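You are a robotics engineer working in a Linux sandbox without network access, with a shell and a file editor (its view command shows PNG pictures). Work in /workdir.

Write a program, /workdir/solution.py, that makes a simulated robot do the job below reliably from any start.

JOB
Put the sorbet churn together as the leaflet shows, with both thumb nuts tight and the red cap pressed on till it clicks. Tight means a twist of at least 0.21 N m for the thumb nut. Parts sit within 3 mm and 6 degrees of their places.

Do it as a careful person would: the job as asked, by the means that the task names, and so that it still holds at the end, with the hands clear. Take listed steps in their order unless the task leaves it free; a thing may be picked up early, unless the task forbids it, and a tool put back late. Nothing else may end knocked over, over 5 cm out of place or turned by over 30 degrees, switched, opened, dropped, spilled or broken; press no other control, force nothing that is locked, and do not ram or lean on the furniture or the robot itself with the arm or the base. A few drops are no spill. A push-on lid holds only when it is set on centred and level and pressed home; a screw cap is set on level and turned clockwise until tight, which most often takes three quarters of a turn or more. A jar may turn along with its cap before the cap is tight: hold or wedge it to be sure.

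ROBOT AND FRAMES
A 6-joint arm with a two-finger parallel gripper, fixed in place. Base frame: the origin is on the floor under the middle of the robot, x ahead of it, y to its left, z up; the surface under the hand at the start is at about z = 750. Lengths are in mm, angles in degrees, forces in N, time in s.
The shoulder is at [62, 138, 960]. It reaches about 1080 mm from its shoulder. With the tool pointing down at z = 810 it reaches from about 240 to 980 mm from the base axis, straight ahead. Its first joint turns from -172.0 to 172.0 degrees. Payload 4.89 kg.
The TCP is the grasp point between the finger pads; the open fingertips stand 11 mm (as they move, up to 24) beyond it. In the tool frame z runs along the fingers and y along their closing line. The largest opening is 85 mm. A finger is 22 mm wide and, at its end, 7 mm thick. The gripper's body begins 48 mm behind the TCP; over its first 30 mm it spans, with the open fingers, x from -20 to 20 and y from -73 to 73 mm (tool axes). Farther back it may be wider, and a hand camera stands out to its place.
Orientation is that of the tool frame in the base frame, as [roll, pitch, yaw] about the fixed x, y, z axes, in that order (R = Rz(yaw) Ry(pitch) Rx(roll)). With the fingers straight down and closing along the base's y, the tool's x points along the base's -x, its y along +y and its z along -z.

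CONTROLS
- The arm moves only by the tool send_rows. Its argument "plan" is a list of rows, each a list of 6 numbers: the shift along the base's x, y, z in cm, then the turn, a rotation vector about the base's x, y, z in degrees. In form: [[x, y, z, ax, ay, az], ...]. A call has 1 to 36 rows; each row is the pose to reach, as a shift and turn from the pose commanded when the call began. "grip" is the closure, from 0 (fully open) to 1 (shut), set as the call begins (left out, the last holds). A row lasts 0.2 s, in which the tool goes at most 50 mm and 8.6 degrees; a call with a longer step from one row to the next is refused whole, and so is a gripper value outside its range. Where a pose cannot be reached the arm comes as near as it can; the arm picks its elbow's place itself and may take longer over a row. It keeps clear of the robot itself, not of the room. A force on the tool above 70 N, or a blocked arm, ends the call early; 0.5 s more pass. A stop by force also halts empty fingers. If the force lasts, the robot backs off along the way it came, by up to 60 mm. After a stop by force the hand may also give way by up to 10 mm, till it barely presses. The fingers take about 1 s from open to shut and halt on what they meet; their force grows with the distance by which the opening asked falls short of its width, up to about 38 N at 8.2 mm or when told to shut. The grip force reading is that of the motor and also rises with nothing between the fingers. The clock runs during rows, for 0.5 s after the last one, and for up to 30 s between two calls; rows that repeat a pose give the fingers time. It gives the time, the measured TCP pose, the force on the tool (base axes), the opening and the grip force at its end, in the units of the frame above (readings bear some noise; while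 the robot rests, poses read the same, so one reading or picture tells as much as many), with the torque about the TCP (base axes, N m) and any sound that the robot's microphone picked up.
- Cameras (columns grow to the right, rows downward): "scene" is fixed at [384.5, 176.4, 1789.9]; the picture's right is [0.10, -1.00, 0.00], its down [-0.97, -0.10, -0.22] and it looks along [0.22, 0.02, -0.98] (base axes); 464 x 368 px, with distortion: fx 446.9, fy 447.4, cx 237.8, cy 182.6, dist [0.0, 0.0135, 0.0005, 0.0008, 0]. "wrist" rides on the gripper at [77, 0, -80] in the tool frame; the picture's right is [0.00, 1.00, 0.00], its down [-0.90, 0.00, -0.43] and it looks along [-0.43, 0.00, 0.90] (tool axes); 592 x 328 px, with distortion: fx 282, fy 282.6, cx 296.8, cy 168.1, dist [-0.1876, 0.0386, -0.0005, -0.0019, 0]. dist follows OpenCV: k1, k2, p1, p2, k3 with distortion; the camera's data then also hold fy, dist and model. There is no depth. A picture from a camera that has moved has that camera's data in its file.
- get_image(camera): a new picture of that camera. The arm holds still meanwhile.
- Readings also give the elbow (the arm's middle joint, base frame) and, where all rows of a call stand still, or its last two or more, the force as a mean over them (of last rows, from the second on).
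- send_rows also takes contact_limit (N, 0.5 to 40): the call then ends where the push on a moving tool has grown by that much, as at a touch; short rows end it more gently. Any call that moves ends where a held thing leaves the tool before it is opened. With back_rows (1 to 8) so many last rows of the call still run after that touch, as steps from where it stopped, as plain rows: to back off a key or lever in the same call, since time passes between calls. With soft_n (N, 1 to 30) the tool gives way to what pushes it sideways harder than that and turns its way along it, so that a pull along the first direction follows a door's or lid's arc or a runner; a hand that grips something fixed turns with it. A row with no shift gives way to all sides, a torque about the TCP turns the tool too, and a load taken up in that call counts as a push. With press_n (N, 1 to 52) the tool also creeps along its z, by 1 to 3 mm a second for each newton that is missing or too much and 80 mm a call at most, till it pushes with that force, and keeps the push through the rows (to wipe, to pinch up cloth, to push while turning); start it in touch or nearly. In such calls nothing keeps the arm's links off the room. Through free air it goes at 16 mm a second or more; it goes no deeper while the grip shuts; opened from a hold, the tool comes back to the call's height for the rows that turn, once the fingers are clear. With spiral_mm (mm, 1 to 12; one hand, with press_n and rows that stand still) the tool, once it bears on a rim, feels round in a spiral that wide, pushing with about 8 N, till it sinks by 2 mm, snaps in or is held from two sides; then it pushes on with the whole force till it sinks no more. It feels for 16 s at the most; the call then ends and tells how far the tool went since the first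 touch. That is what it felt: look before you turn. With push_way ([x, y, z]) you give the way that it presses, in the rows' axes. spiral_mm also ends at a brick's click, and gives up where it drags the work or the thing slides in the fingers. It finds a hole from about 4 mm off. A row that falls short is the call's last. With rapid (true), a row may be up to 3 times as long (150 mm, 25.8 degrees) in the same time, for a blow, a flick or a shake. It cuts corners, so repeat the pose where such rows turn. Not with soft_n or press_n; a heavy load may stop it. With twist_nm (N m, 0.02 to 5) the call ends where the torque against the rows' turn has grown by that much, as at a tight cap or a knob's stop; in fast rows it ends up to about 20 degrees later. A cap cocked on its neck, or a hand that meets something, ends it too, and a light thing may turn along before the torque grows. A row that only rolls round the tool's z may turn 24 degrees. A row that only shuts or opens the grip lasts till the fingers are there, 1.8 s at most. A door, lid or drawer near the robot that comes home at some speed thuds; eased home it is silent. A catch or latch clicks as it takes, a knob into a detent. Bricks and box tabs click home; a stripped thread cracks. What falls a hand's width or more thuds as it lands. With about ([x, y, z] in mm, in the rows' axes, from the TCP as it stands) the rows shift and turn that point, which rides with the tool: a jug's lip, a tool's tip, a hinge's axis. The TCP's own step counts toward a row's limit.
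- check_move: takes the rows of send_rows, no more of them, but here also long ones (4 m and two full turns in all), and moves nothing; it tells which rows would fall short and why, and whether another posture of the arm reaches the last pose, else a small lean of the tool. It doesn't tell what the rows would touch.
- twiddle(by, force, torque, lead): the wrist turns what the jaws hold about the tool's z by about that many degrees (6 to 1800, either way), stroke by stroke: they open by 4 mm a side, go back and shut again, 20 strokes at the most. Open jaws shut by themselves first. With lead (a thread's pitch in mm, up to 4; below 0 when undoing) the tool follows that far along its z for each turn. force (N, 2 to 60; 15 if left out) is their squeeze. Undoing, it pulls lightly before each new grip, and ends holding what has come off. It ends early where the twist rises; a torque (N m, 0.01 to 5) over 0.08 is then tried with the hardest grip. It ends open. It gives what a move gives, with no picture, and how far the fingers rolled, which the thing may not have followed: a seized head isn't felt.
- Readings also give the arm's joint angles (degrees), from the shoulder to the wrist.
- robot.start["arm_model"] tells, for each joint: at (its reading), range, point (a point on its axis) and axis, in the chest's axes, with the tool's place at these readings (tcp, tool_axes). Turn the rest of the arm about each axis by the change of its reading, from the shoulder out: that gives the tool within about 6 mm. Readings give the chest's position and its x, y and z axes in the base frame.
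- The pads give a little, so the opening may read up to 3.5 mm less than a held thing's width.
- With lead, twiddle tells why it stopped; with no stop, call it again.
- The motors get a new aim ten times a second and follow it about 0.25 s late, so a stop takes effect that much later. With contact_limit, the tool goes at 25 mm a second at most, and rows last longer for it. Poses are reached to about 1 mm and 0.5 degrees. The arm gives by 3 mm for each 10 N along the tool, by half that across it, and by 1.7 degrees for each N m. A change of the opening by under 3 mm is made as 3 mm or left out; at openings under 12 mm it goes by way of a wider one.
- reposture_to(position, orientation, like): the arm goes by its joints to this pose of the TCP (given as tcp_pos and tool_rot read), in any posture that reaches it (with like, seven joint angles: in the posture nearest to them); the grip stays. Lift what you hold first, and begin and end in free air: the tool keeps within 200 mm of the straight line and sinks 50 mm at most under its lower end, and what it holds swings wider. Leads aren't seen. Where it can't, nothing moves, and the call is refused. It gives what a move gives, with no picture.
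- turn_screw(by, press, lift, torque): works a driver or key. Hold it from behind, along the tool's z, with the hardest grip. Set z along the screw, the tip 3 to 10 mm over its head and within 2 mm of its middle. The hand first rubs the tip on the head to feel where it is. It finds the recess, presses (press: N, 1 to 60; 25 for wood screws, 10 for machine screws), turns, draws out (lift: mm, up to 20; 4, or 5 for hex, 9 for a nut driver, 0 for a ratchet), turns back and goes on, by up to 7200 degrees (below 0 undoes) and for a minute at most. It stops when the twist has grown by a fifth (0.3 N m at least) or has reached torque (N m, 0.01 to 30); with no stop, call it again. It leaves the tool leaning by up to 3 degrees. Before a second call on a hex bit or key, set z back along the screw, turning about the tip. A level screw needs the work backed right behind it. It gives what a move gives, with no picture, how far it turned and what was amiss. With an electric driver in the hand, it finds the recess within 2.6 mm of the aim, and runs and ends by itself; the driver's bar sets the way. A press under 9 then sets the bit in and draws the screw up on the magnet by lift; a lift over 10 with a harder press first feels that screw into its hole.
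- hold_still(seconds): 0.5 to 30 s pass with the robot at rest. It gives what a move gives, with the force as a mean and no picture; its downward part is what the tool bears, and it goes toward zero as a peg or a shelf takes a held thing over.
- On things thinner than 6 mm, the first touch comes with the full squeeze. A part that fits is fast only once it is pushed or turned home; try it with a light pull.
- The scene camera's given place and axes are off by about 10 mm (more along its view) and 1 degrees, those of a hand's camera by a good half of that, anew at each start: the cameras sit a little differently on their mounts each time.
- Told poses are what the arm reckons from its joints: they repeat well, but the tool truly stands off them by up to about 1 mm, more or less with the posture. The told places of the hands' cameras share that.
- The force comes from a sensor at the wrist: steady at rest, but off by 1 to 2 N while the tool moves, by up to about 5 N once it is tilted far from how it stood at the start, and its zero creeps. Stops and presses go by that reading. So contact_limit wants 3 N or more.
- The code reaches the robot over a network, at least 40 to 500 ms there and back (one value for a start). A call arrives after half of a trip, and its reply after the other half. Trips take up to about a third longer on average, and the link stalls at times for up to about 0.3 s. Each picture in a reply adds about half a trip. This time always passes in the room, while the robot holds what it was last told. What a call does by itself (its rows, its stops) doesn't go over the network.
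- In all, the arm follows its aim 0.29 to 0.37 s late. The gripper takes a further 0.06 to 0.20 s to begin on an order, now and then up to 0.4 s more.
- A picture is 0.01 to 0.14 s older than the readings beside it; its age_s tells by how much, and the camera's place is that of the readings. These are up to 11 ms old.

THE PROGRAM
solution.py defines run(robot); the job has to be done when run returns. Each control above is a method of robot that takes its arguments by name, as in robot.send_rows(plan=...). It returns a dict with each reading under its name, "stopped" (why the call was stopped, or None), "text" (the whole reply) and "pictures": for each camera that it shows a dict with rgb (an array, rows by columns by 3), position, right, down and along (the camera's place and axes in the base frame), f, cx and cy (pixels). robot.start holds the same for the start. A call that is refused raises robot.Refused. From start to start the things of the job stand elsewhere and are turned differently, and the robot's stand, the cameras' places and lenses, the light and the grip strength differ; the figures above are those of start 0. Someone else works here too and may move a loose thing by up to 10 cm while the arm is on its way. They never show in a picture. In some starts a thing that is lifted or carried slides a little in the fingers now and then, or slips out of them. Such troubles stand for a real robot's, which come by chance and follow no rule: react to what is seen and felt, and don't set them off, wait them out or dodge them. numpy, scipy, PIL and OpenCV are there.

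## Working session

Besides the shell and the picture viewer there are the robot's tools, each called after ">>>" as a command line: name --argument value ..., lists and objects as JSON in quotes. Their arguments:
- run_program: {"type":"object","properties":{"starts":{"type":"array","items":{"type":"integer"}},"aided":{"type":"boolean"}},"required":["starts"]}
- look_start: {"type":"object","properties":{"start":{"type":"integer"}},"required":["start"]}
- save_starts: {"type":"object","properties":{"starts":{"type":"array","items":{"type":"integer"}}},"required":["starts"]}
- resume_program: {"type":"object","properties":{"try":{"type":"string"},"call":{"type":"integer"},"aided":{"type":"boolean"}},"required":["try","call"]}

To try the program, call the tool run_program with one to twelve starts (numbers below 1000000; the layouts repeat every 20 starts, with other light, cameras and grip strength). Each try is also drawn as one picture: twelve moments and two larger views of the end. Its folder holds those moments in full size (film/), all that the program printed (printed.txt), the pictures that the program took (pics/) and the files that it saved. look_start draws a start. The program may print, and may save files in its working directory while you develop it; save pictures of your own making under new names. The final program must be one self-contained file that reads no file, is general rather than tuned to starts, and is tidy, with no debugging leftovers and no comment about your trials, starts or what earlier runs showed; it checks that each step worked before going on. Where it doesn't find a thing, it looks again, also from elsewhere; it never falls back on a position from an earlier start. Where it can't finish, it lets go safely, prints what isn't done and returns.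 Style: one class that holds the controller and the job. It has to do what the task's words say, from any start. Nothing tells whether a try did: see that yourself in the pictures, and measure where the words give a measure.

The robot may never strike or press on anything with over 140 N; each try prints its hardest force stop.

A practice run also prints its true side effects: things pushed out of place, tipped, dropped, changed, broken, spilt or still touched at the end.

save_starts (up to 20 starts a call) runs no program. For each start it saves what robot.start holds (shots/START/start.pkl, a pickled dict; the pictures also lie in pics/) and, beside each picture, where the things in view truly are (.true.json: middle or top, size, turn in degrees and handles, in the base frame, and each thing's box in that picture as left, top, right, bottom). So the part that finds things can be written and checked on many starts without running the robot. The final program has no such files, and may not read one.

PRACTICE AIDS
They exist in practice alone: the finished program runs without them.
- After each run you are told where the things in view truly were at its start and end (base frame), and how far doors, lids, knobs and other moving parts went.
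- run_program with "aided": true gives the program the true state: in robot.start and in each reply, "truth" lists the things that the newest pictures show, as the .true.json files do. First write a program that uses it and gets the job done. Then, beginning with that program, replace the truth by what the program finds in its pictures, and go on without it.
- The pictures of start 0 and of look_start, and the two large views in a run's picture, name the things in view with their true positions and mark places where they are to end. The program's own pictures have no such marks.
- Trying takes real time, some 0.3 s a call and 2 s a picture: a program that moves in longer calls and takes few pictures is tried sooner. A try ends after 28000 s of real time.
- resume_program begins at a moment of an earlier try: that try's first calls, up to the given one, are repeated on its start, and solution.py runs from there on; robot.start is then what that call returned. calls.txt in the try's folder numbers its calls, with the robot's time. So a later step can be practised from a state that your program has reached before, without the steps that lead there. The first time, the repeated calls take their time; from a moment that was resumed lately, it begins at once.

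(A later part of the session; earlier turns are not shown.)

>>> run_program --starts '[512,513,514,515,516,517,518,519,520,521,522,523]'

```text
start 512: the program ran to its end; ended at 975 s after 368 calls; force stops 0; side effects: none; picture: runs/060_start512/film.png
truly, at the start (base frame, mm): churn pail middle [648.0, 136.0, 828.0], turned -5.0 degrees; churn canister middle [672.0, 281.0, 800.0], turned 90.0 degrees; churn dasher middle [809.0, 379.0, 825.0], turned -172.0 degrees; canister lid middle [544.0, 366.0, 762.0], turned -144.0 degrees; gear bridge middle [486.0, 184.0, 773.0], turned -87.0 degrees; large gear middle [493.0, -109.0, 760.0], turned 98.0 degrees; small gear middle [668.0, -142.0, 778.0], turned -173.0 degrees; churn crank middle [773.0, -11.0, 772.0], turned 80.0 degrees; thumb nut middle [603.0, -90.0, 758.0], turned 72.0 degrees; thumb nut middle [528.0, -9.0, 758.0], turned 134.0 degrees; shaft cap middle [718.0, -27.0, 757.0], turned 19.0 degrees; leaflet middle [923.0, 83.0, 883.0], turned -91.0 degrees
truly, at the end (base frame, mm): churn pail middle [648.0, 136.0, 828.0], turned -6.0 degrees; churn canister middle [648.0, 136.0, 814.0], turned 55.0 degrees; canister lid middle [649.0, 136.0, 869.0], turned 179.0 degrees; gear bridge middle [648.0, 136.0, 898.0], turned 174.0 degrees; large gear middle [649.0, 135.0, 901.0], turned 84.0 degrees; small gear middle [603.0, 140.0, 919.0], turned 176.0 degrees; churn crank middle [576.0, 142.0, 949.0], turned 176.0 degrees; thumb nut middle [735.0, 127.0, 899.0], turned 72.0 degrees; thumb nut middle [560.0, 145.0, 899.0], turned 135.0 degrees; shaft cap middle [649.0, 136.0, 918.0], turned 42.0 degrees; leaflet middle [923.0, 83.0, 883.0], turned -91.0 degrees
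The churn is put together.

start 513: the program ran to its end; ended at 1232 s after 444 calls; force stops 0; side effects: none; picture: runs/060_start513/film.png
truly, at the start (base frame, mm): churn pail middle [796.0, 131.0, 828.0], turned -83.0 degrees; churn canister middle [908.0, 350.0, 800.0], turned 57.0 degrees; churn dasher middle [677.0, 482.0, 825.0], turned 7.0 degrees; canister lid middle [754.0, 344.0, 762.0], turned -133.0 degrees; gear bridge middle [576.0, 231.0, 773.0], turned 96.0 degrees; large gear middle [817.0, -46.0, 760.0], turned -113.0 degrees; small gear middle [839.0, -148.0, 778.0], turned 111.0 degrees; churn crank middle [697.0, -100.0, 772.0], turned -93.0 degrees; thumb nut middle [672.0, 33.0, 758.0], turned 179.0 degrees; thumb nut middle [646.0, 287.0, 758.0], turned -54.0 degrees; shaft cap middle [665.0, 95.0, 757.0], turned 86.0 degrees
truly, at the end (base frame, mm): churn pail middle [796.0, 131.0, 828.0], turned -83.0 degrees; churn canister middle [797.0, 131.0, 814.0], turned -174.0 degrees; canister lid middle [797.0, 131.0, 869.0], turned -141.0 degrees; gear bridge middle [796.0, 131.0, 898.0], turned -84.0 degrees; large gear middle [797.0, 131.0, 901.0], turned -84.0 degrees; small gear middle [801.0, 87.0, 919.0], turned -173.0 degrees; churn crank middle [805.0, 60.0, 949.0], turned -83.0 degrees; thumb nut middle [806.0, 43.0, 899.0], turned 87.0 degrees; thumb nut middle [786.0, 218.0, 899.0], turned -67.0 degrees; shaft cap middle [797.0, 131.0, 918.0], turned -148.0 degrees
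Trying again: the canister has slipped out of the fingers.
The churn is put together.

start 514: the program ran to its end; ended at 1049 s after 372 calls; force stops 0; side effects: none; picture: runs/060_start514/film.png
truly, at the start (base frame, mm): churn pail middle [716.0, 288.0, 828.0], turned 1.0 degrees; churn canister middle [905.0, 478.0, 800.0], turned -101.0 degrees; churn dasher middle [599.0, 509.0, 825.0], turned 175.0 degrees; canister lid middle [762.0, 466.0, 762.0], turned 163.0 degrees; gear bridge middle [550.0, 301.0, 773.0], turned 81.0 degrees; large gear middle [767.0, 75.0, 760.0], turned -36.0 degrees; small gear middle [532.0, -26.0, 778.0], turned 45.0 degrees; churn crank middle [730.0, -26.0, 772.0], turned 121.0 degrees; thumb nut middle [600.0, 50.0, 758.0], turned 76.0 degrees; thumb nut middle [657.0, 163.0, 758.0], turned -4.0 degrees; shaft cap middle [581.0, -77.0, 757.0], turned -160.0 degrees
truly, at the end (base frame, mm): churn pail middle [716.0, 289.0, 828.0], turned 1.0 degrees; churn canister middle [716.0, 289.0, 814.0], turned 50.0 degrees; canister lid middle [717.0, 289.0, 869.0], turned 149.0 degrees; gear bridge middle [716.0, 289.0, 898.0], turned 1.0 degrees; large gear middle [716.0, 289.0, 901.0], turned 1.0 degrees; small gear middle [761.0, 290.0, 919.0], turned 92.0 degrees; churn crank middle [788.0, 291.0, 949.0], turned 2.0 degrees; thumb nut middle [628.0, 287.0, 899.0], turned 78.0 degrees; thumb nut middle [804.0, 290.0, 899.0], turned -128.0 degrees; shaft cap middle [716.0, 289.0, 918.0], turned -115.0 degrees
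The churn is put together.

start 515: the program ran to its end; ended at 1084 s after 356 calls; force stops 0; side effects: none; picture: runs/060_start515/film.png
truly, at the start (base frame, mm): churn pail middle [727.0, 276.0, 828.0], turned -91.0 degrees; churn canister middle [890.0, 422.0, 800.0], turned 77.0 degrees; churn dasher middle [825.0, 549.0, 825.0], turned -106.0 degrees; canister lid middle [672.0, 506.0, 762.0], turned -31.0 degrees; gear bridge middle [540.0, 233.0, 773.0], turned -89.0 degrees; large gear middle [733.0, 107.0, 760.0], turned 80.0 degrees; small gear middle [666.0, -13.0, 778.0], turned -62.0 degrees; churn crank middle [594.0, 116.0, 772.0], turned -94.0 degrees; thumb nut middle [541.0, -11.0, 758.0], turned 32.0 degrees; thumb nut middle [601.0, -14.0, 758.0], turned 179.0 degrees; shaft cap middle [599.0, -74.0, 757.0], turned -110.0 degrees
truly, at the end (base frame, mm): churn pail middle [727.0, 277.0, 828.0], turned -91.0 degrees; churn canister middle [728.0, 277.0, 814.0], turned 166.0 degrees; canister lid middle [727.0, 277.0, 869.0], turned -47.0 degrees; gear bridge middle [727.0, 277.0, 898.0], turned -90.0 degrees; large gear middle [726.0, 277.0, 901.0], turned 0.0 degrees; small gear middle [727.0, 232.0, 919.0], turned 0.0 degrees; churn crank middle [727.0, 205.0, 949.0], turned -90.0 degrees; thumb nut middle [726.0, 189.0, 899.0], turned 103.0 degrees; thumb nut middle [728.0, 365.0, 899.0], turned -136.0 degrees; shaft cap middle [727.0, 277.0, 918.0], turned -81.0 degrees
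The churn is put together.

start 516: the program ran to its end; ended at 1032 s after 352 calls; force stops 0; side effects: none; picture: runs/060_start516/film.png
truly, at the start (base frame, mm): churn pail middle [719.0, 273.0, 828.0], turned -88.0 degrees; churn canister middle [886.0, 438.0, 800.0], turned -158.0 degrees; churn dasher middle [701.0, 459.0, 825.0], turned 40.0 degrees; canister lid middle [558.0, 519.0, 762.0], turned -94.0 degrees; gear bridge middle [567.0, 336.0, 773.0], turned -112.0 degrees; large gear middle [649.0, 15.0, 760.0], turned -4.0 degrees; small gear middle [824.0, 60.0, 778.0], turned 174.0 degrees; churn crank middle [529.0, -42.0, 772.0], turned -59.0 degrees; thumb nut middle [523.0, 173.0, 758.0], turned 60.0 degrees; thumb nut middle [605.0, 168.0, 758.0], turned 11.0 degrees; shaft cap middle [752.0, -77.0, 757.0], turned -104.0 degrees
truly, at the end (base frame, mm): churn pail middle [719.0, 273.0, 828.0], turned -87.0 degrees; churn canister middle [719.0, 272.0, 814.0], turned -65.0 degrees; canister lid middle [719.0, 273.0, 869.0], turned -106.0 degrees; gear bridge middle [719.0, 273.0, 898.0], turned -87.0 degrees; large gear middle [719.0, 273.0, 901.0], turned 93.0 degrees; small gear middle [722.0, 228.0, 919.0], turned -87.0 degrees; churn crank middle [724.0, 201.0, 949.0], turned -87.0 degrees; thumb nut middle [724.0, 185.0, 899.0], turned 112.0 degrees; thumb nut middle [714.0, 360.0, 899.0], turned 50.0 degrees; shaft cap middle [719.0, 273.0, 918.0], turned -71.0 degrees
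The churn is put together.

start 517: the program ran to its end; ended at 1087 s after 388 calls; force stops 0; side effects: none; picture: runs/060_start517/film.png
truly, at the start (base frame, mm): churn pail middle [697.0, 107.0, 828.0], turned -92.0 degrees; churn canister middle [847.0, 334.0, 800.0], turned -101.0 degrees; churn dasher middle [724.0, 334.0, 825.0], turned -46.0 degrees; canister lid middle [685.0, 456.0, 762.0], turned 84.0 degrees; gear bridge middle [568.0, 192.0, 773.0], turned -99.0 degrees; large gear middle [799.0, -57.0, 760.0], turned 98.0 degrees; small gear middle [564.0, -98.0, 778.0], turned -139.0 degrees; churn crank middle [673.0, -168.0, 772.0], turned 106.0 degrees; thumb nut middle [546.0, -4.0, 758.0], turned -153.0 degrees; thumb nut middle [603.0, -36.0, 758.0], turned 172.0 degrees; shaft cap middle [724.0, -24.0, 757.0], turned -119.0 degrees
truly, at the end (base frame, mm): churn pail middle [696.0, 107.0, 828.0], turned -92.0 degrees; churn canister middle [697.0, 108.0, 814.0], turned -118.0 degrees; canister lid middle [697.0, 108.0, 869.0], turned 52.0 degrees; gear bridge middle [697.0, 108.0, 898.0], turned 88.0 degrees; large gear middle [697.0, 108.0, 901.0], turned 179.0 degrees; small gear middle [698.0, 153.0, 919.0], turned 178.0 degrees; churn crank middle [699.0, 180.0, 949.0], turned 88.0 degrees; thumb nut middle [694.0, 20.0, 899.0], turned -162.0 degrees; thumb nut middle [699.0, 195.0, 899.0], turned -132.0 degrees; shaft cap middle [697.0, 108.0, 918.0], turned -107.0 degrees
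The churn is put together.

start 518: the program ran to its end; ended at 1113 s after 362 calls; force stops 0; side effects: none; picture: runs/060_start518/film.png
truly, at the start (base frame, mm): churn pail middle [763.0, 267.0, 828.0], turned -97.0 degrees; churn canister middle [879.0, 569.0, 800.0], turned 21.0 degrees; churn dasher middle [698.0, 455.0, 825.0], turned -172.0 degrees; canister lid middle [557.0, 484.0, 762.0], turned -156.0 degrees; gear bridge middle [620.0, 290.0, 773.0], turned -83.0 degrees; large gear middle [565.0, 103.0, 760.0], turned 57.0 degrees; small gear middle [774.0, 123.0, 778.0], turned -102.0 degrees; churn crank middle [667.0, 83.0, 772.0], turned 168.0 degrees; thumb nut middle [613.0, -72.0, 758.0], turned 17.0 degrees; thumb nut middle [766.0, 34.0, 758.0], turned 120.0 degrees; shaft cap middle [678.0, -11.0, 757.0], turned -141.0 degrees
truly, at the end (base frame, mm): churn pail middle [762.0, 268.0, 828.0], turned -96.0 degrees; churn canister middle [762.0, 268.0, 814.0], turned -167.0 degrees; canister lid middle [763.0, 268.0, 869.0], turned -176.0 degrees; gear bridge middle [762.0, 268.0, 898.0], turned -96.0 degrees; large gear middle [762.0, 269.0, 901.0], turned 84.0 degrees; small gear middle [758.0, 223.0, 919.0], turned 85.0 degrees; churn crank middle [756.0, 196.0, 949.0], turned -95.0 degrees; thumb nut middle [753.0, 180.0, 899.0], turned 68.0 degrees; thumb nut middle [772.0, 355.0, 899.0], turned -169.0 degrees; shaft cap middle [762.0, 268.0, 918.0], turned -101.0 degrees
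The churn is put together.

start 519: the program ran to its end; ended at 1146 s after 435 calls; force stops 0; side effects: none; picture: runs/060_start519/film.png
truly, at the start (base frame, mm): churn pail middle [665.0, 251.0, 828.0], turned -93.0 degrees; churn canister middle [815.0, 414.0, 800.0], turned -30.0 degrees; churn dasher middle [768.0, 539.0, 825.0], turned 111.0 degrees; canister lid middle [508.0, 411.0, 762.0], turned 156.0 degrees; gear bridge middle [530.0, 211.0, 773.0], turned -99.0 degrees; large gear middle [708.0, 91.0, 760.0], turned 17.0 degrees; small gear middle [624.0, 29.0, 778.0], turned 177.0 degrees; churn crank middle [442.0, -41.0, 772.0], turned 93.0 degrees; thumb nut middle [599.0, 115.0, 758.0], turned -5.0 degrees; thumb nut middle [565.0, -15.0, 758.0], turned 97.0 degrees; shaft cap middle [579.0, -57.0, 757.0], turned -79.0 degrees
truly, at the end (base frame, mm): churn pail middle [664.0, 252.0, 828.0], turned -92.0 degrees; churn canister middle [664.0, 251.0, 814.0], turned -33.0 degrees; canister lid middle [663.0, 250.0, 869.0], turned 136.0 degrees; gear bridge middle [664.0, 252.0, 898.0], turned -93.0 degrees; large gear middle [664.0, 251.0, 901.0], turned 87.0 degrees; small gear middle [662.0, 206.0, 919.0], turned -91.0 degrees; churn crank middle [662.0, 179.0, 949.0], turned -91.0 degrees; thumb nut middle [668.0, 339.0, 899.0], turned 164.0 degrees; thumb nut middle [661.0, 164.0, 899.0], turned -136.0 degrees; shaft cap middle [664.0, 251.0, 918.0], turned -53.0 degrees
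Trying again: the large gear has slipped out of the fingers.
The churn is put together.

start 520: the program ran to its end; ended at 1060 s after 400 calls; force stops 0; side effects: none; picture: runs/060_start520/film.png
truly, at the start (base frame, mm): churn pail middle [718.0, 169.0, 828.0], turned -103.0 degrees; churn canister middle [870.0, 458.0, 800.0], turned 85.0 degrees; churn dasher middle [755.0, 528.0, 825.0], turned -158.0 degrees; canister lid middle [673.0, 366.0, 762.0], turned 34.0 degrees; gear bridge middle [574.0, 157.0, 773.0], turned -92.0 degrees; large gear middle [682.0, -49.0, 760.0], turned 3.0 degrees; small gear middle [789.0, -105.0, 778.0], turned -37.0 degrees; churn crank middle [592.0, -31.0, 772.0], turned 3.0 degrees; thumb nut middle [537.0, 357.0, 758.0], turned -152.0 degrees; thumb nut middle [576.0, -120.0, 758.0], turned -70.0 degrees; shaft cap middle [516.0, 202.0, 757.0], turned 96.0 degrees
truly, at the end (base frame, mm): churn pail middle [718.0, 169.0, 828.0], turned -103.0 degrees; churn canister middle [719.0, 169.0, 814.0], turned -168.0 degrees; canister lid middle [719.0, 169.0, 869.0], turned 21.0 degrees; gear bridge middle [718.0, 168.0, 898.0], turned 77.0 degrees; large gear middle [718.0, 169.0, 901.0], turned 77.0 degrees; small gear middle [728.0, 212.0, 919.0], turned -103.0 degrees; churn crank middle [735.0, 238.0, 949.0], turned 77.0 degrees; thumb nut middle [738.0, 255.0, 899.0], turned -145.0 degrees; thumb nut middle [698.0, 83.0, 899.0], turned -23.0 degrees; shaft cap middle [718.0, 169.0, 918.0], turned 82.0 degrees
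Trying again: the small gear has slipped out of the fingers.
The churn is put together.

start 521: the program ran to its end; ended at 1427 s after 496 calls; force stops 0; side effects: none; picture: runs/060_start521/film.png
truly, at the start (base frame, mm): churn pail middle [673.0, 206.0, 828.0], turned -88.0 degrees; churn canister middle [597.0, 510.0, 800.0], turned -11.0 degrees; churn dasher middle [805.0, 491.0, 825.0], turned -148.0 degrees; canister lid middle [583.0, 384.0, 762.0], turned -66.0 degrees; gear bridge middle [532.0, 169.0, 773.0], turned -76.0 degrees; large gear middle [710.0, -66.0, 760.0], turned 20.0 degrees; small gear middle [531.0, -124.0, 778.0], turned -18.0 degrees; churn crank middle [622.0, -6.0, 772.0], turned -67.0 degrees; thumb nut middle [594.0, -80.0, 758.0], turned 102.0 degrees; thumb nut middle [513.0, -13.0, 758.0], turned 169.0 degrees; shaft cap middle [484.0, -84.0, 757.0], turned -177.0 degrees
truly, at the end (base frame, mm): churn pail middle [674.0, 206.0, 828.0], turned -87.0 degrees; churn canister middle [674.0, 207.0, 814.0], turned -38.0 degrees; canister lid middle [674.0, 206.0, 869.0], turned -94.0 degrees; gear bridge middle [674.0, 207.0, 898.0], turned 93.0 degrees; large gear middle [674.0, 207.0, 901.0], turned 2.0 degrees; small gear middle [672.0, 251.0, 919.0], turned 94.0 degrees; churn crank middle [670.0, 278.0, 949.0], turned 94.0 degrees; thumb nut middle [677.0, 118.0, 899.0], turned -4.0 degrees; thumb nut middle [670.0, 294.0, 899.0], turned -119.0 degrees; shaft cap middle [674.0, 206.0, 918.0], turned -130.0 degrees
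Trying again: the canister is not where it was.
Trying again: the crank has slipped out of the fingers.
The churn is put together.

start 522: the program ran to its end; ended at 1114 s after 418 calls; force stops 0; side effects: none; picture: runs/060_start522/film.png
truly, at the start (base frame, mm): churn pail middle [767.0, 278.0, 828.0], turned -90.0 degrees; churn canister middle [779.0, 437.0, 800.0], turned 175.0 degrees; churn dasher middle [907.0, 502.0, 825.0], turned 65.0 degrees; canister lid middle [629.0, 497.0, 762.0], turned -101.0 degrees; gear bridge middle [652.0, 289.0, 773.0], turned -89.0 degrees; large gear middle [709.0, 46.0, 760.0], turned -68.0 degrees; small gear middle [883.0, 363.0, 778.0], turned -36.0 degrees; churn crank middle [600.0, 42.0, 772.0], turned -51.0 degrees; thumb nut middle [595.0, 153.0, 758.0], turned -51.0 degrees; thumb nut middle [684.0, -65.0, 758.0], turned -82.0 degrees; shaft cap middle [802.0, -1.0, 757.0], turned -61.0 degrees
truly, at the end (base frame, mm): churn pail middle [767.0, 278.0, 828.0], turned -90.0 degrees; churn canister middle [767.0, 279.0, 814.0], turned 146.0 degrees; canister lid middle [767.0, 279.0, 869.0], turned -114.0 degrees; gear bridge middle [767.0, 279.0, 898.0], turned -90.0 degrees; large gear middle [767.0, 279.0, 901.0], turned -88.0 degrees; small gear middle [768.0, 234.0, 919.0], turned 180.0 degrees; churn crank middle [768.0, 207.0, 949.0], turned -90.0 degrees; thumb nut middle [767.0, 366.0, 899.0], turned -17.0 degrees; thumb nut middle [767.0, 190.0, 899.0], turned -7.0 degrees; shaft cap middle [767.0, 279.0, 918.0], turned 0.0 degrees
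Trying again: the crank is not where it was.
The churn is put together.

start 523: the program ran to its end; ended at 1221 s after 449 calls; force stops 0; side effects: none; picture: runs/060_start523/film.png
truly, at the start (base frame, mm): churn pail middle [681.0, 290.0, 828.0], turned -176.0 degrees; churn canister middle [816.0, 518.0, 800.0], turned 178.0 degrees; churn dasher middle [663.0, 551.0, 825.0], turned -122.0 degrees; canister lid middle [545.0, 508.0, 762.0], turned 163.0 degrees; gear bridge middle [514.0, 293.0, 773.0], turned -84.0 degrees; large gear middle [746.0, 137.0, 760.0], turned -86.0 degrees; small gear middle [592.0, 14.0, 778.0], turned 120.0 degrees; churn crank middle [650.0, 144.0, 772.0], turned 127.0 degrees; thumb nut middle [534.0, 75.0, 758.0], turned 177.0 degrees; thumb nut middle [658.0, 23.0, 758.0], turned -91.0 degrees; shaft cap middle [483.0, 32.0, 757.0], turned 117.0 degrees
truly, at the end (base frame, mm): churn pail middle [681.0, 290.0, 828.0], turned -176.0 degrees; churn canister middle [682.0, 290.0, 814.0], turned -88.0 degrees; canister lid middle [682.0, 290.0, 869.0], turned 147.0 degrees; gear bridge middle [681.0, 290.0, 898.0], turned -176.0 degrees; large gear middle [682.0, 290.0, 901.0], turned -87.0 degrees; small gear middle [636.0, 287.0, 919.0], turned 95.0 degrees; churn crank middle [609.0, 285.0, 949.0], turned -175.0 degrees; thumb nut middle [593.0, 284.0, 899.0], turned 171.0 degrees; thumb nut middle [769.0, 295.0, 899.0], turned -97.0 degrees; shaft cap middle [682.0, 290.0, 918.0], turned 150.0 degrees
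Trying again: the bridge has slipped out of the fingers.
Trying again: the large gear has slipped out of the fingers.
The churn is put together.
```

>>> run_program --starts '[524,525,526,527,528,529,530,531]'

```text
start 524: the program ran to its end; ended at 1059 s after 380 calls; force stops 0; side effects: none; picture: runs/061_start524/film.png
truly, at the start (base frame, mm): churn pail middle [703.0, 271.0, 828.0], turned 103.0 degrees; churn canister middle [846.0, 532.0, 800.0], turned -122.0 degrees; churn dasher middle [690.0, 524.0, 825.0], turned 85.0 degrees; canister lid middle [531.0, 512.0, 762.0], turned -15.0 degrees; gear bridge middle [555.0, 314.0, 773.0], turned -82.0 degrees; large gear middle [712.0, 50.0, 760.0], turned -170.0 degrees; small gear middle [559.0, -34.0, 778.0], turned -93.0 degrees; churn crank middle [481.0, 224.0, 772.0], turned 106.0 degrees; thumb nut middle [549.0, 43.0, 758.0], turned -48.0 degrees; thumb nut middle [476.0, 417.0, 758.0], turned 37.0 degrees; shaft cap middle [481.0, 69.0, 757.0], turned -6.0 degrees
truly, at the end (base frame, mm): churn pail middle [704.0, 272.0, 828.0], turned 103.0 degrees; churn canister middle [704.0, 272.0, 814.0], turned -4.0 degrees; canister lid middle [703.0, 272.0, 869.0], turned -32.0 degrees; gear bridge middle [704.0, 272.0, 898.0], turned 103.0 degrees; large gear middle [703.0, 272.0, 901.0], turned -77.0 degrees; small gear middle [694.0, 316.0, 919.0], turned 13.0 degrees; churn crank middle [688.0, 343.0, 949.0], turned 103.0 degrees; thumb nut middle [723.0, 186.0, 899.0], turned -118.0 degrees; thumb nut middle [684.0, 358.0, 899.0], turned 74.0 degrees; shaft cap middle [703.0, 272.0, 918.0], turned 23.0 degrees
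Trying again: the bridge has slipped out of the fingers.
The churn is put together.

start 525: the program ran to its end; ended at 1368 s after 451 calls; force stops 0; side effects: none; picture: runs/061_start525/film.png
truly, at the start (base frame, mm): churn pail middle [625.0, 310.0, 828.0], turned -90.0 degrees; churn canister middle [624.0, 499.0, 800.0], turned -78.0 degrees; churn dasher middle [769.0, 633.0, 825.0], turned 61.0 degrees; canister lid middle [490.0, 595.0, 762.0], turned 19.0 degrees; gear bridge middle [489.0, 366.0, 773.0], turned -79.0 degrees; large gear middle [479.0, 97.0, 760.0], turned -167.0 degrees; small gear middle [658.0, 149.0, 778.0], turned -5.0 degrees; churn crank middle [690.0, 50.0, 772.0], turned -89.0 degrees; thumb nut middle [571.0, 119.0, 758.0], turned 159.0 degrees; thumb nut middle [488.0, 186.0, 758.0], turned -104.0 degrees; shaft cap middle [579.0, 65.0, 757.0], turned 72.0 degrees
truly, at the end (base frame, mm): churn pail middle [625.0, 310.0, 828.0], turned -90.0 degrees; churn canister middle [626.0, 310.0, 814.0], turned -92.0 degrees; canister lid middle [626.0, 310.0, 869.0], turned -11.0 degrees; gear bridge middle [625.0, 310.0, 898.0], turned -89.0 degrees; large gear middle [626.0, 311.0, 901.0], turned -90.0 degrees; small gear middle [625.0, 265.0, 919.0], turned -178.0 degrees; churn crank middle [626.0, 238.0, 949.0], turned -89.0 degrees; thumb nut middle [624.0, 398.0, 899.0], turned -148.0 degrees; thumb nut middle [625.0, 222.0, 899.0], turned -72.0 degrees; shaft cap middle [625.0, 310.0, 918.0], turned 163.0 degrees
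Trying again: the bridge has slipped out of the fingers.
Trying again: the cap has slid in the fingers.
The churn is put together.

start 526: the program ran to its end; ended at 1093 s after 368 calls; force stops 0; side effects: none; picture: runs/061_start526/film.png
truly, at the start (base frame, mm): churn pail middle [703.0, 380.0, 828.0], turned -91.0 degrees; churn canister middle [747.0, 568.0, 800.0], turned -105.0 degrees; churn dasher middle [723.0, 687.0, 825.0], turned 81.0 degrees; canister lid middle [633.0, 578.0, 762.0], turned 91.0 degrees; gear bridge middle [574.0, 294.0, 773.0], turned -96.0 degrees; large gear middle [567.0, 79.0, 760.0], turned -64.0 degrees; small gear middle [837.0, 470.0, 778.0], turned 97.0 degrees; churn crank middle [738.0, 73.0, 772.0], turned -5.0 degrees; thumb nut middle [834.0, 115.0, 758.0], turned -43.0 degrees; thumb nut middle [646.0, 106.0, 758.0], turned 121.0 degrees; shaft cap middle [817.0, 326.0, 757.0], turned 6.0 degrees
truly, at the end (base frame, mm): churn pail middle [703.0, 380.0, 828.0], turned -90.0 degrees; churn canister middle [703.0, 381.0, 814.0], turned -120.0 degrees; canister lid middle [703.0, 380.0, 869.0], turned 76.0 degrees; gear bridge middle [702.0, 380.0, 898.0], turned -90.0 degrees; large gear middle [703.0, 379.0, 901.0], turned -1.0 degrees; small gear middle [702.0, 335.0, 919.0], turned -90.0 degrees; churn crank middle [703.0, 308.0, 949.0], turned -90.0 degrees; thumb nut middle [703.0, 468.0, 899.0], turned -11.0 degrees; thumb nut middle [702.0, 292.0, 899.0], turned 166.0 degrees; shaft cap middle [703.0, 379.0, 918.0], turned 36.0 degrees
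The churn is put together.

start 527: the program ran to its end; ended at 1111 s after 383 calls; force stops 0; side effects: none; picture: runs/061_start527/film.png
truly, at the start (base frame, mm): churn pail middle [815.0, 281.0, 828.0], turned -90.0 degrees; churn canister middle [968.0, 491.0, 800.0], turned -22.0 degrees; churn dasher middle [646.0, 280.0, 825.0], turned 158.0 degrees; canister lid middle [765.0, 472.0, 762.0], turned -13.0 degrees; gear bridge middle [625.0, -37.0, 773.0], turned 86.0 degrees; large gear middle [849.0, 103.0, 760.0], turned 92.0 degrees; small gear middle [727.0, -50.0, 778.0], turned 83.0 degrees; churn crank middle [735.0, 124.0, 772.0], turned -172.0 degrees; thumb nut middle [708.0, 43.0, 758.0], turned -72.0 degrees; thumb nut middle [728.0, -133.0, 758.0], turned -179.0 degrees; shaft cap middle [864.0, -16.0, 757.0], turned -57.0 degrees
truly, at the end (base frame, mm): churn pail middle [814.0, 281.0, 828.0], turned -90.0 degrees; churn canister middle [815.0, 281.0, 814.0], turned 53.0 degrees; canister lid middle [814.0, 281.0, 869.0], turned -28.0 degrees; gear bridge middle [815.0, 282.0, 898.0], turned -90.0 degrees; large gear middle [814.0, 281.0, 901.0], turned -180.0 degrees; small gear middle [815.0, 237.0, 919.0], turned -180.0 degrees; churn crank middle [815.0, 210.0, 949.0], turned -90.0 degrees; thumb nut middle [815.0, 369.0, 899.0], turned 4.0 degrees; thumb nut middle [814.0, 193.0, 899.0], turned -97.0 degrees; shaft cap middle [814.0, 281.0, 918.0], turned -27.0 degrees
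Trying again: the large gear has slipped out of the fingers.
The churn is put together.

start 528: the program ran to its end; ended at 1247 s after 391 calls; force stops 0; side effects: none; picture: runs/061_start528/film.png
truly, at the start (base frame, mm): churn pail middle [804.0, 375.0, 828.0], turned -84.0 degrees; churn canister middle [898.0, 554.0, 800.0], turned -120.0 degrees; churn dasher middle [771.0, 666.0, 825.0], turned -80.0 degrees; canister lid middle [637.0, 606.0, 762.0], turned -96.0 degrees; gear bridge middle [613.0, 315.0, 773.0], turned 100.0 degrees; large gear middle [810.0, 187.0, 760.0], turned -83.0 degrees; small gear middle [711.0, 136.0, 778.0], turned -15.0 degrees; churn crank middle [592.0, 111.0, 772.0], turned -96.0 degrees; thumb nut middle [679.0, 484.0, 758.0], turned 62.0 degrees; thumb nut middle [844.0, 10.0, 758.0], turned 37.0 degrees; shaft cap middle [880.0, 233.0, 757.0], turned 12.0 degrees
truly, at the end (base frame, mm): churn pail middle [803.0, 375.0, 828.0], turned -84.0 degrees; churn canister middle [803.0, 375.0, 814.0], turned -70.0 degrees; canister lid middle [804.0, 375.0, 869.0], turned -104.0 degrees; gear bridge middle [804.0, 375.0, 898.0], turned 97.0 degrees; large gear middle [804.0, 374.0, 901.0], turned 7.0 degrees; small gear middle [799.0, 420.0, 919.0], turned -84.0 degrees; churn crank middle [796.0, 447.0, 949.0], turned 96.0 degrees; thumb nut middle [794.0, 462.0, 899.0], turned 114.0 degrees; thumb nut middle [813.0, 287.0, 899.0], turned 117.0 degrees; shaft cap middle [804.0, 374.0, 918.0], turned 64.0 degrees
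Trying again: the canister is not where it was.
The churn is put together.

start 529: the program ran to its end; ended at 1133 s after 382 calls; force stops 0; side effects: none; picture: runs/061_start529/film.png
truly, at the start (base frame, mm): churn pail middle [752.0, 377.0, 828.0], turned -93.0 degrees; churn canister middle [768.0, 543.0, 800.0], turned 92.0 degrees; churn dasher middle [878.0, 552.0, 825.0], turned 64.0 degrees; canister lid middle [573.0, 645.0, 762.0], turned 57.0 degrees; gear bridge middle [577.0, 465.0, 773.0], turned -113.0 degrees; large gear middle [600.0, 231.0, 760.0], turned -78.0 degrees; small gear middle [621.0, 66.0, 778.0], turned 145.0 degrees; churn crank middle [728.0, 42.0, 772.0], turned 175.0 degrees; thumb nut middle [806.0, 129.0, 758.0], turned -100.0 degrees; thumb nut middle [742.0, 195.0, 758.0], turned -26.0 degrees; shaft cap middle [739.0, 108.0, 757.0], turned 28.0 degrees
truly, at the end (base frame, mm): churn pail middle [752.0, 377.0, 828.0], turned -92.0 degrees; churn canister middle [752.0, 377.0, 814.0], turned 60.0 degrees; canister lid middle [752.0, 378.0, 869.0], turned 11.0 degrees; gear bridge middle [752.0, 377.0, 898.0], turned -92.0 degrees; large gear middle [752.0, 377.0, 901.0], turned -2.0 degrees; small gear middle [750.0, 332.0, 919.0], turned 87.0 degrees; churn crank middle [749.0, 305.0, 949.0], turned -93.0 degrees; thumb nut middle [748.0, 289.0, 899.0], turned -46.0 degrees; thumb nut middle [755.0, 465.0, 899.0], turned -16.0 degrees; shaft cap middle [752.0, 377.0, 918.0], turned 41.0 degrees
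Trying again: the lid has slipped out of the fingers.
The churn is put together.

start 530: the program ran to its end; ended at 1216 s after 371 calls; force stops 0; side effects: none; picture: runs/061_start530/film.png
truly, at the start (base frame, mm): churn pail middle [725.0, 232.0, 828.0], turned -163.0 degrees; churn canister middle [769.0, 423.0, 800.0], turned 95.0 degrees; churn dasher middle [675.0, 560.0, 825.0], turned -34.0 degrees; canister lid middle [566.0, 400.0, 762.0], turned -166.0 degrees; gear bridge middle [532.0, 143.0, 773.0], turned -90.0 degrees; large gear middle [772.0, 63.0, 760.0], turned -105.0 degrees; small gear middle [676.0, 9.0, 778.0], turned 72.0 degrees; churn crank middle [803.0, -43.0, 772.0], turned 74.0 degrees; thumb nut middle [672.0, 393.0, 758.0], turned 140.0 degrees; thumb nut middle [711.0, -52.0, 758.0], turned 47.0 degrees; shaft cap middle [810.0, -128.0, 757.0], turned -146.0 degrees
truly, at the end (base frame, mm): churn pail middle [725.0, 232.0, 828.0], turned -163.0 degrees; churn canister middle [726.0, 232.0, 814.0], turned 81.0 degrees; canister lid middle [726.0, 232.0, 869.0], turned 178.0 degrees; gear bridge middle [725.0, 232.0, 898.0], turned -163.0 degrees; large gear middle [726.0, 233.0, 901.0], turned -74.0 degrees; small gear middle [682.0, 220.0, 919.0], turned 105.0 degrees; churn crank middle [656.0, 213.0, 949.0], turned -165.0 degrees; thumb nut middle [641.0, 207.0, 899.0], turned 93.0 degrees; thumb nut middle [810.0, 257.0, 899.0], turned 32.0 degrees; shaft cap middle [726.0, 233.0, 918.0], turned -129.0 degrees
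The churn is put together.

start 531: the program ran to its end; ended at 997 s after 342 calls; force stops 0; side effects: none; picture: runs/061_start531/film.png
truly, at the start (base frame, mm): churn pail middle [740.0, 214.0, 828.0], turned 14.0 degrees; churn canister middle [825.0, 390.0, 800.0], turned -145.0 degrees; churn dasher middle [766.0, 523.0, 825.0], turned -143.0 degrees; canister lid middle [604.0, 405.0, 762.0], turned -52.0 degrees; gear bridge middle [582.0, 223.0, 773.0], turned -90.0 degrees; large gear middle [797.0, -35.0, 760.0], turned 140.0 degrees; small gear middle [556.0, 85.0, 778.0], turned 91.0 degrees; churn crank middle [670.0, -7.0, 772.0], turned 67.0 degrees; thumb nut middle [530.0, 145.0, 758.0], turned 17.0 degrees; thumb nut middle [593.0, -97.0, 758.0], turned -138.0 degrees; shaft cap middle [565.0, -26.0, 757.0], turned 39.0 degrees
truly, at the end (base frame, mm): churn pail middle [740.0, 214.0, 828.0], turned 13.0 degrees; churn canister middle [741.0, 215.0, 814.0], turned -145.0 degrees; canister lid middle [740.0, 214.0, 869.0], turned -82.0 degrees; gear bridge middle [740.0, 215.0, 898.0], turned -167.0 degrees; large gear middle [740.0, 214.0, 901.0], turned -167.0 degrees; small gear middle [696.0, 205.0, 919.0], turned 103.0 degrees; churn crank middle [670.0, 199.0, 949.0], turned -167.0 degrees; thumb nut middle [826.0, 234.0, 899.0], turned 1.0 degrees; thumb nut middle [655.0, 194.0, 899.0], turned -150.0 degrees; shaft cap middle [740.0, 214.0, 918.0], turned 53.0 degrees
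The churn is put together.
```

```bash
cmp /workdir/solution.py /workdir/dev/old/final_v28.py && echo same; wc -l /workdir/solution.py; python3 -m py_compile /workdir/solution.py && echo ok; grep -n "open(\|imwrite\|pickle\|truth" /workdir/solution.py | head; ls -d /workdir/runs/* | tail -22
```

```text
same
1589 /workdir/solution.py
ok
/workdir/runs/058_start511
/workdir/runs/059_start506
/workdir/runs/060_start512
/workdir/runs/060_start513
/workdir/runs/060_start514
/workdir/runs/060_start515
/workdir/runs/060_start516
/workdir/runs/060_start517
/workdir/runs/060_start518
/workdir/runs/060_start519
/workdir/runs/060_start520
/workdir/runs/060_start521
/workdir/runs/060_start522
/workdir/runs/060_start523
/workdir/runs/061_start524
/workdir/runs/061_start525
/workdir/runs/061_start526
/workdir/runs/061_start527
/workdir/runs/061_start528
/workdir/runs/061_start529
/workdir/runs/061_start530
/workdir/runs/061_start531
```

View /workdir/runs/061_start525/film.png

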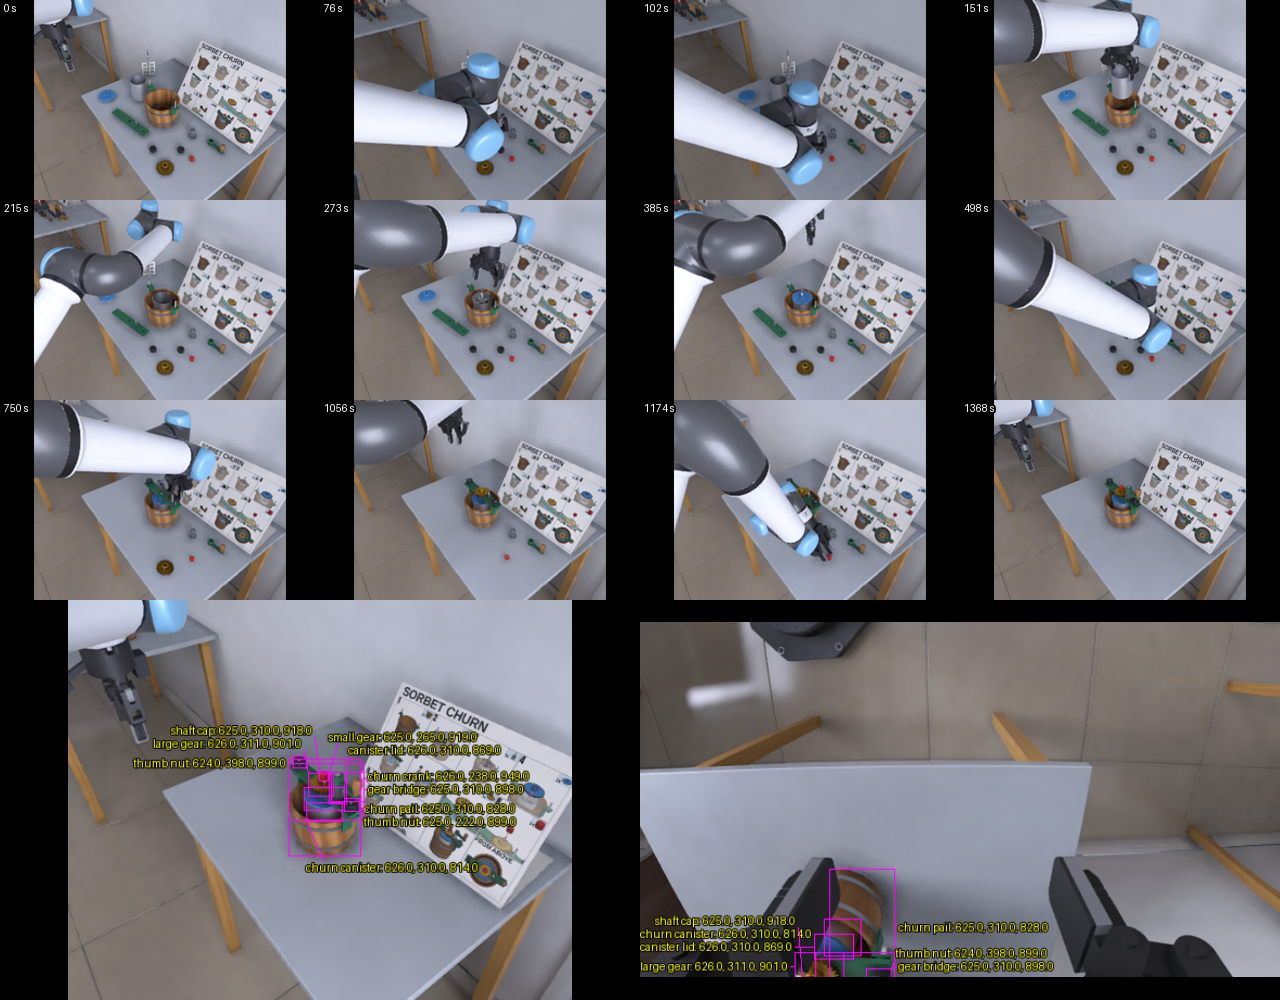

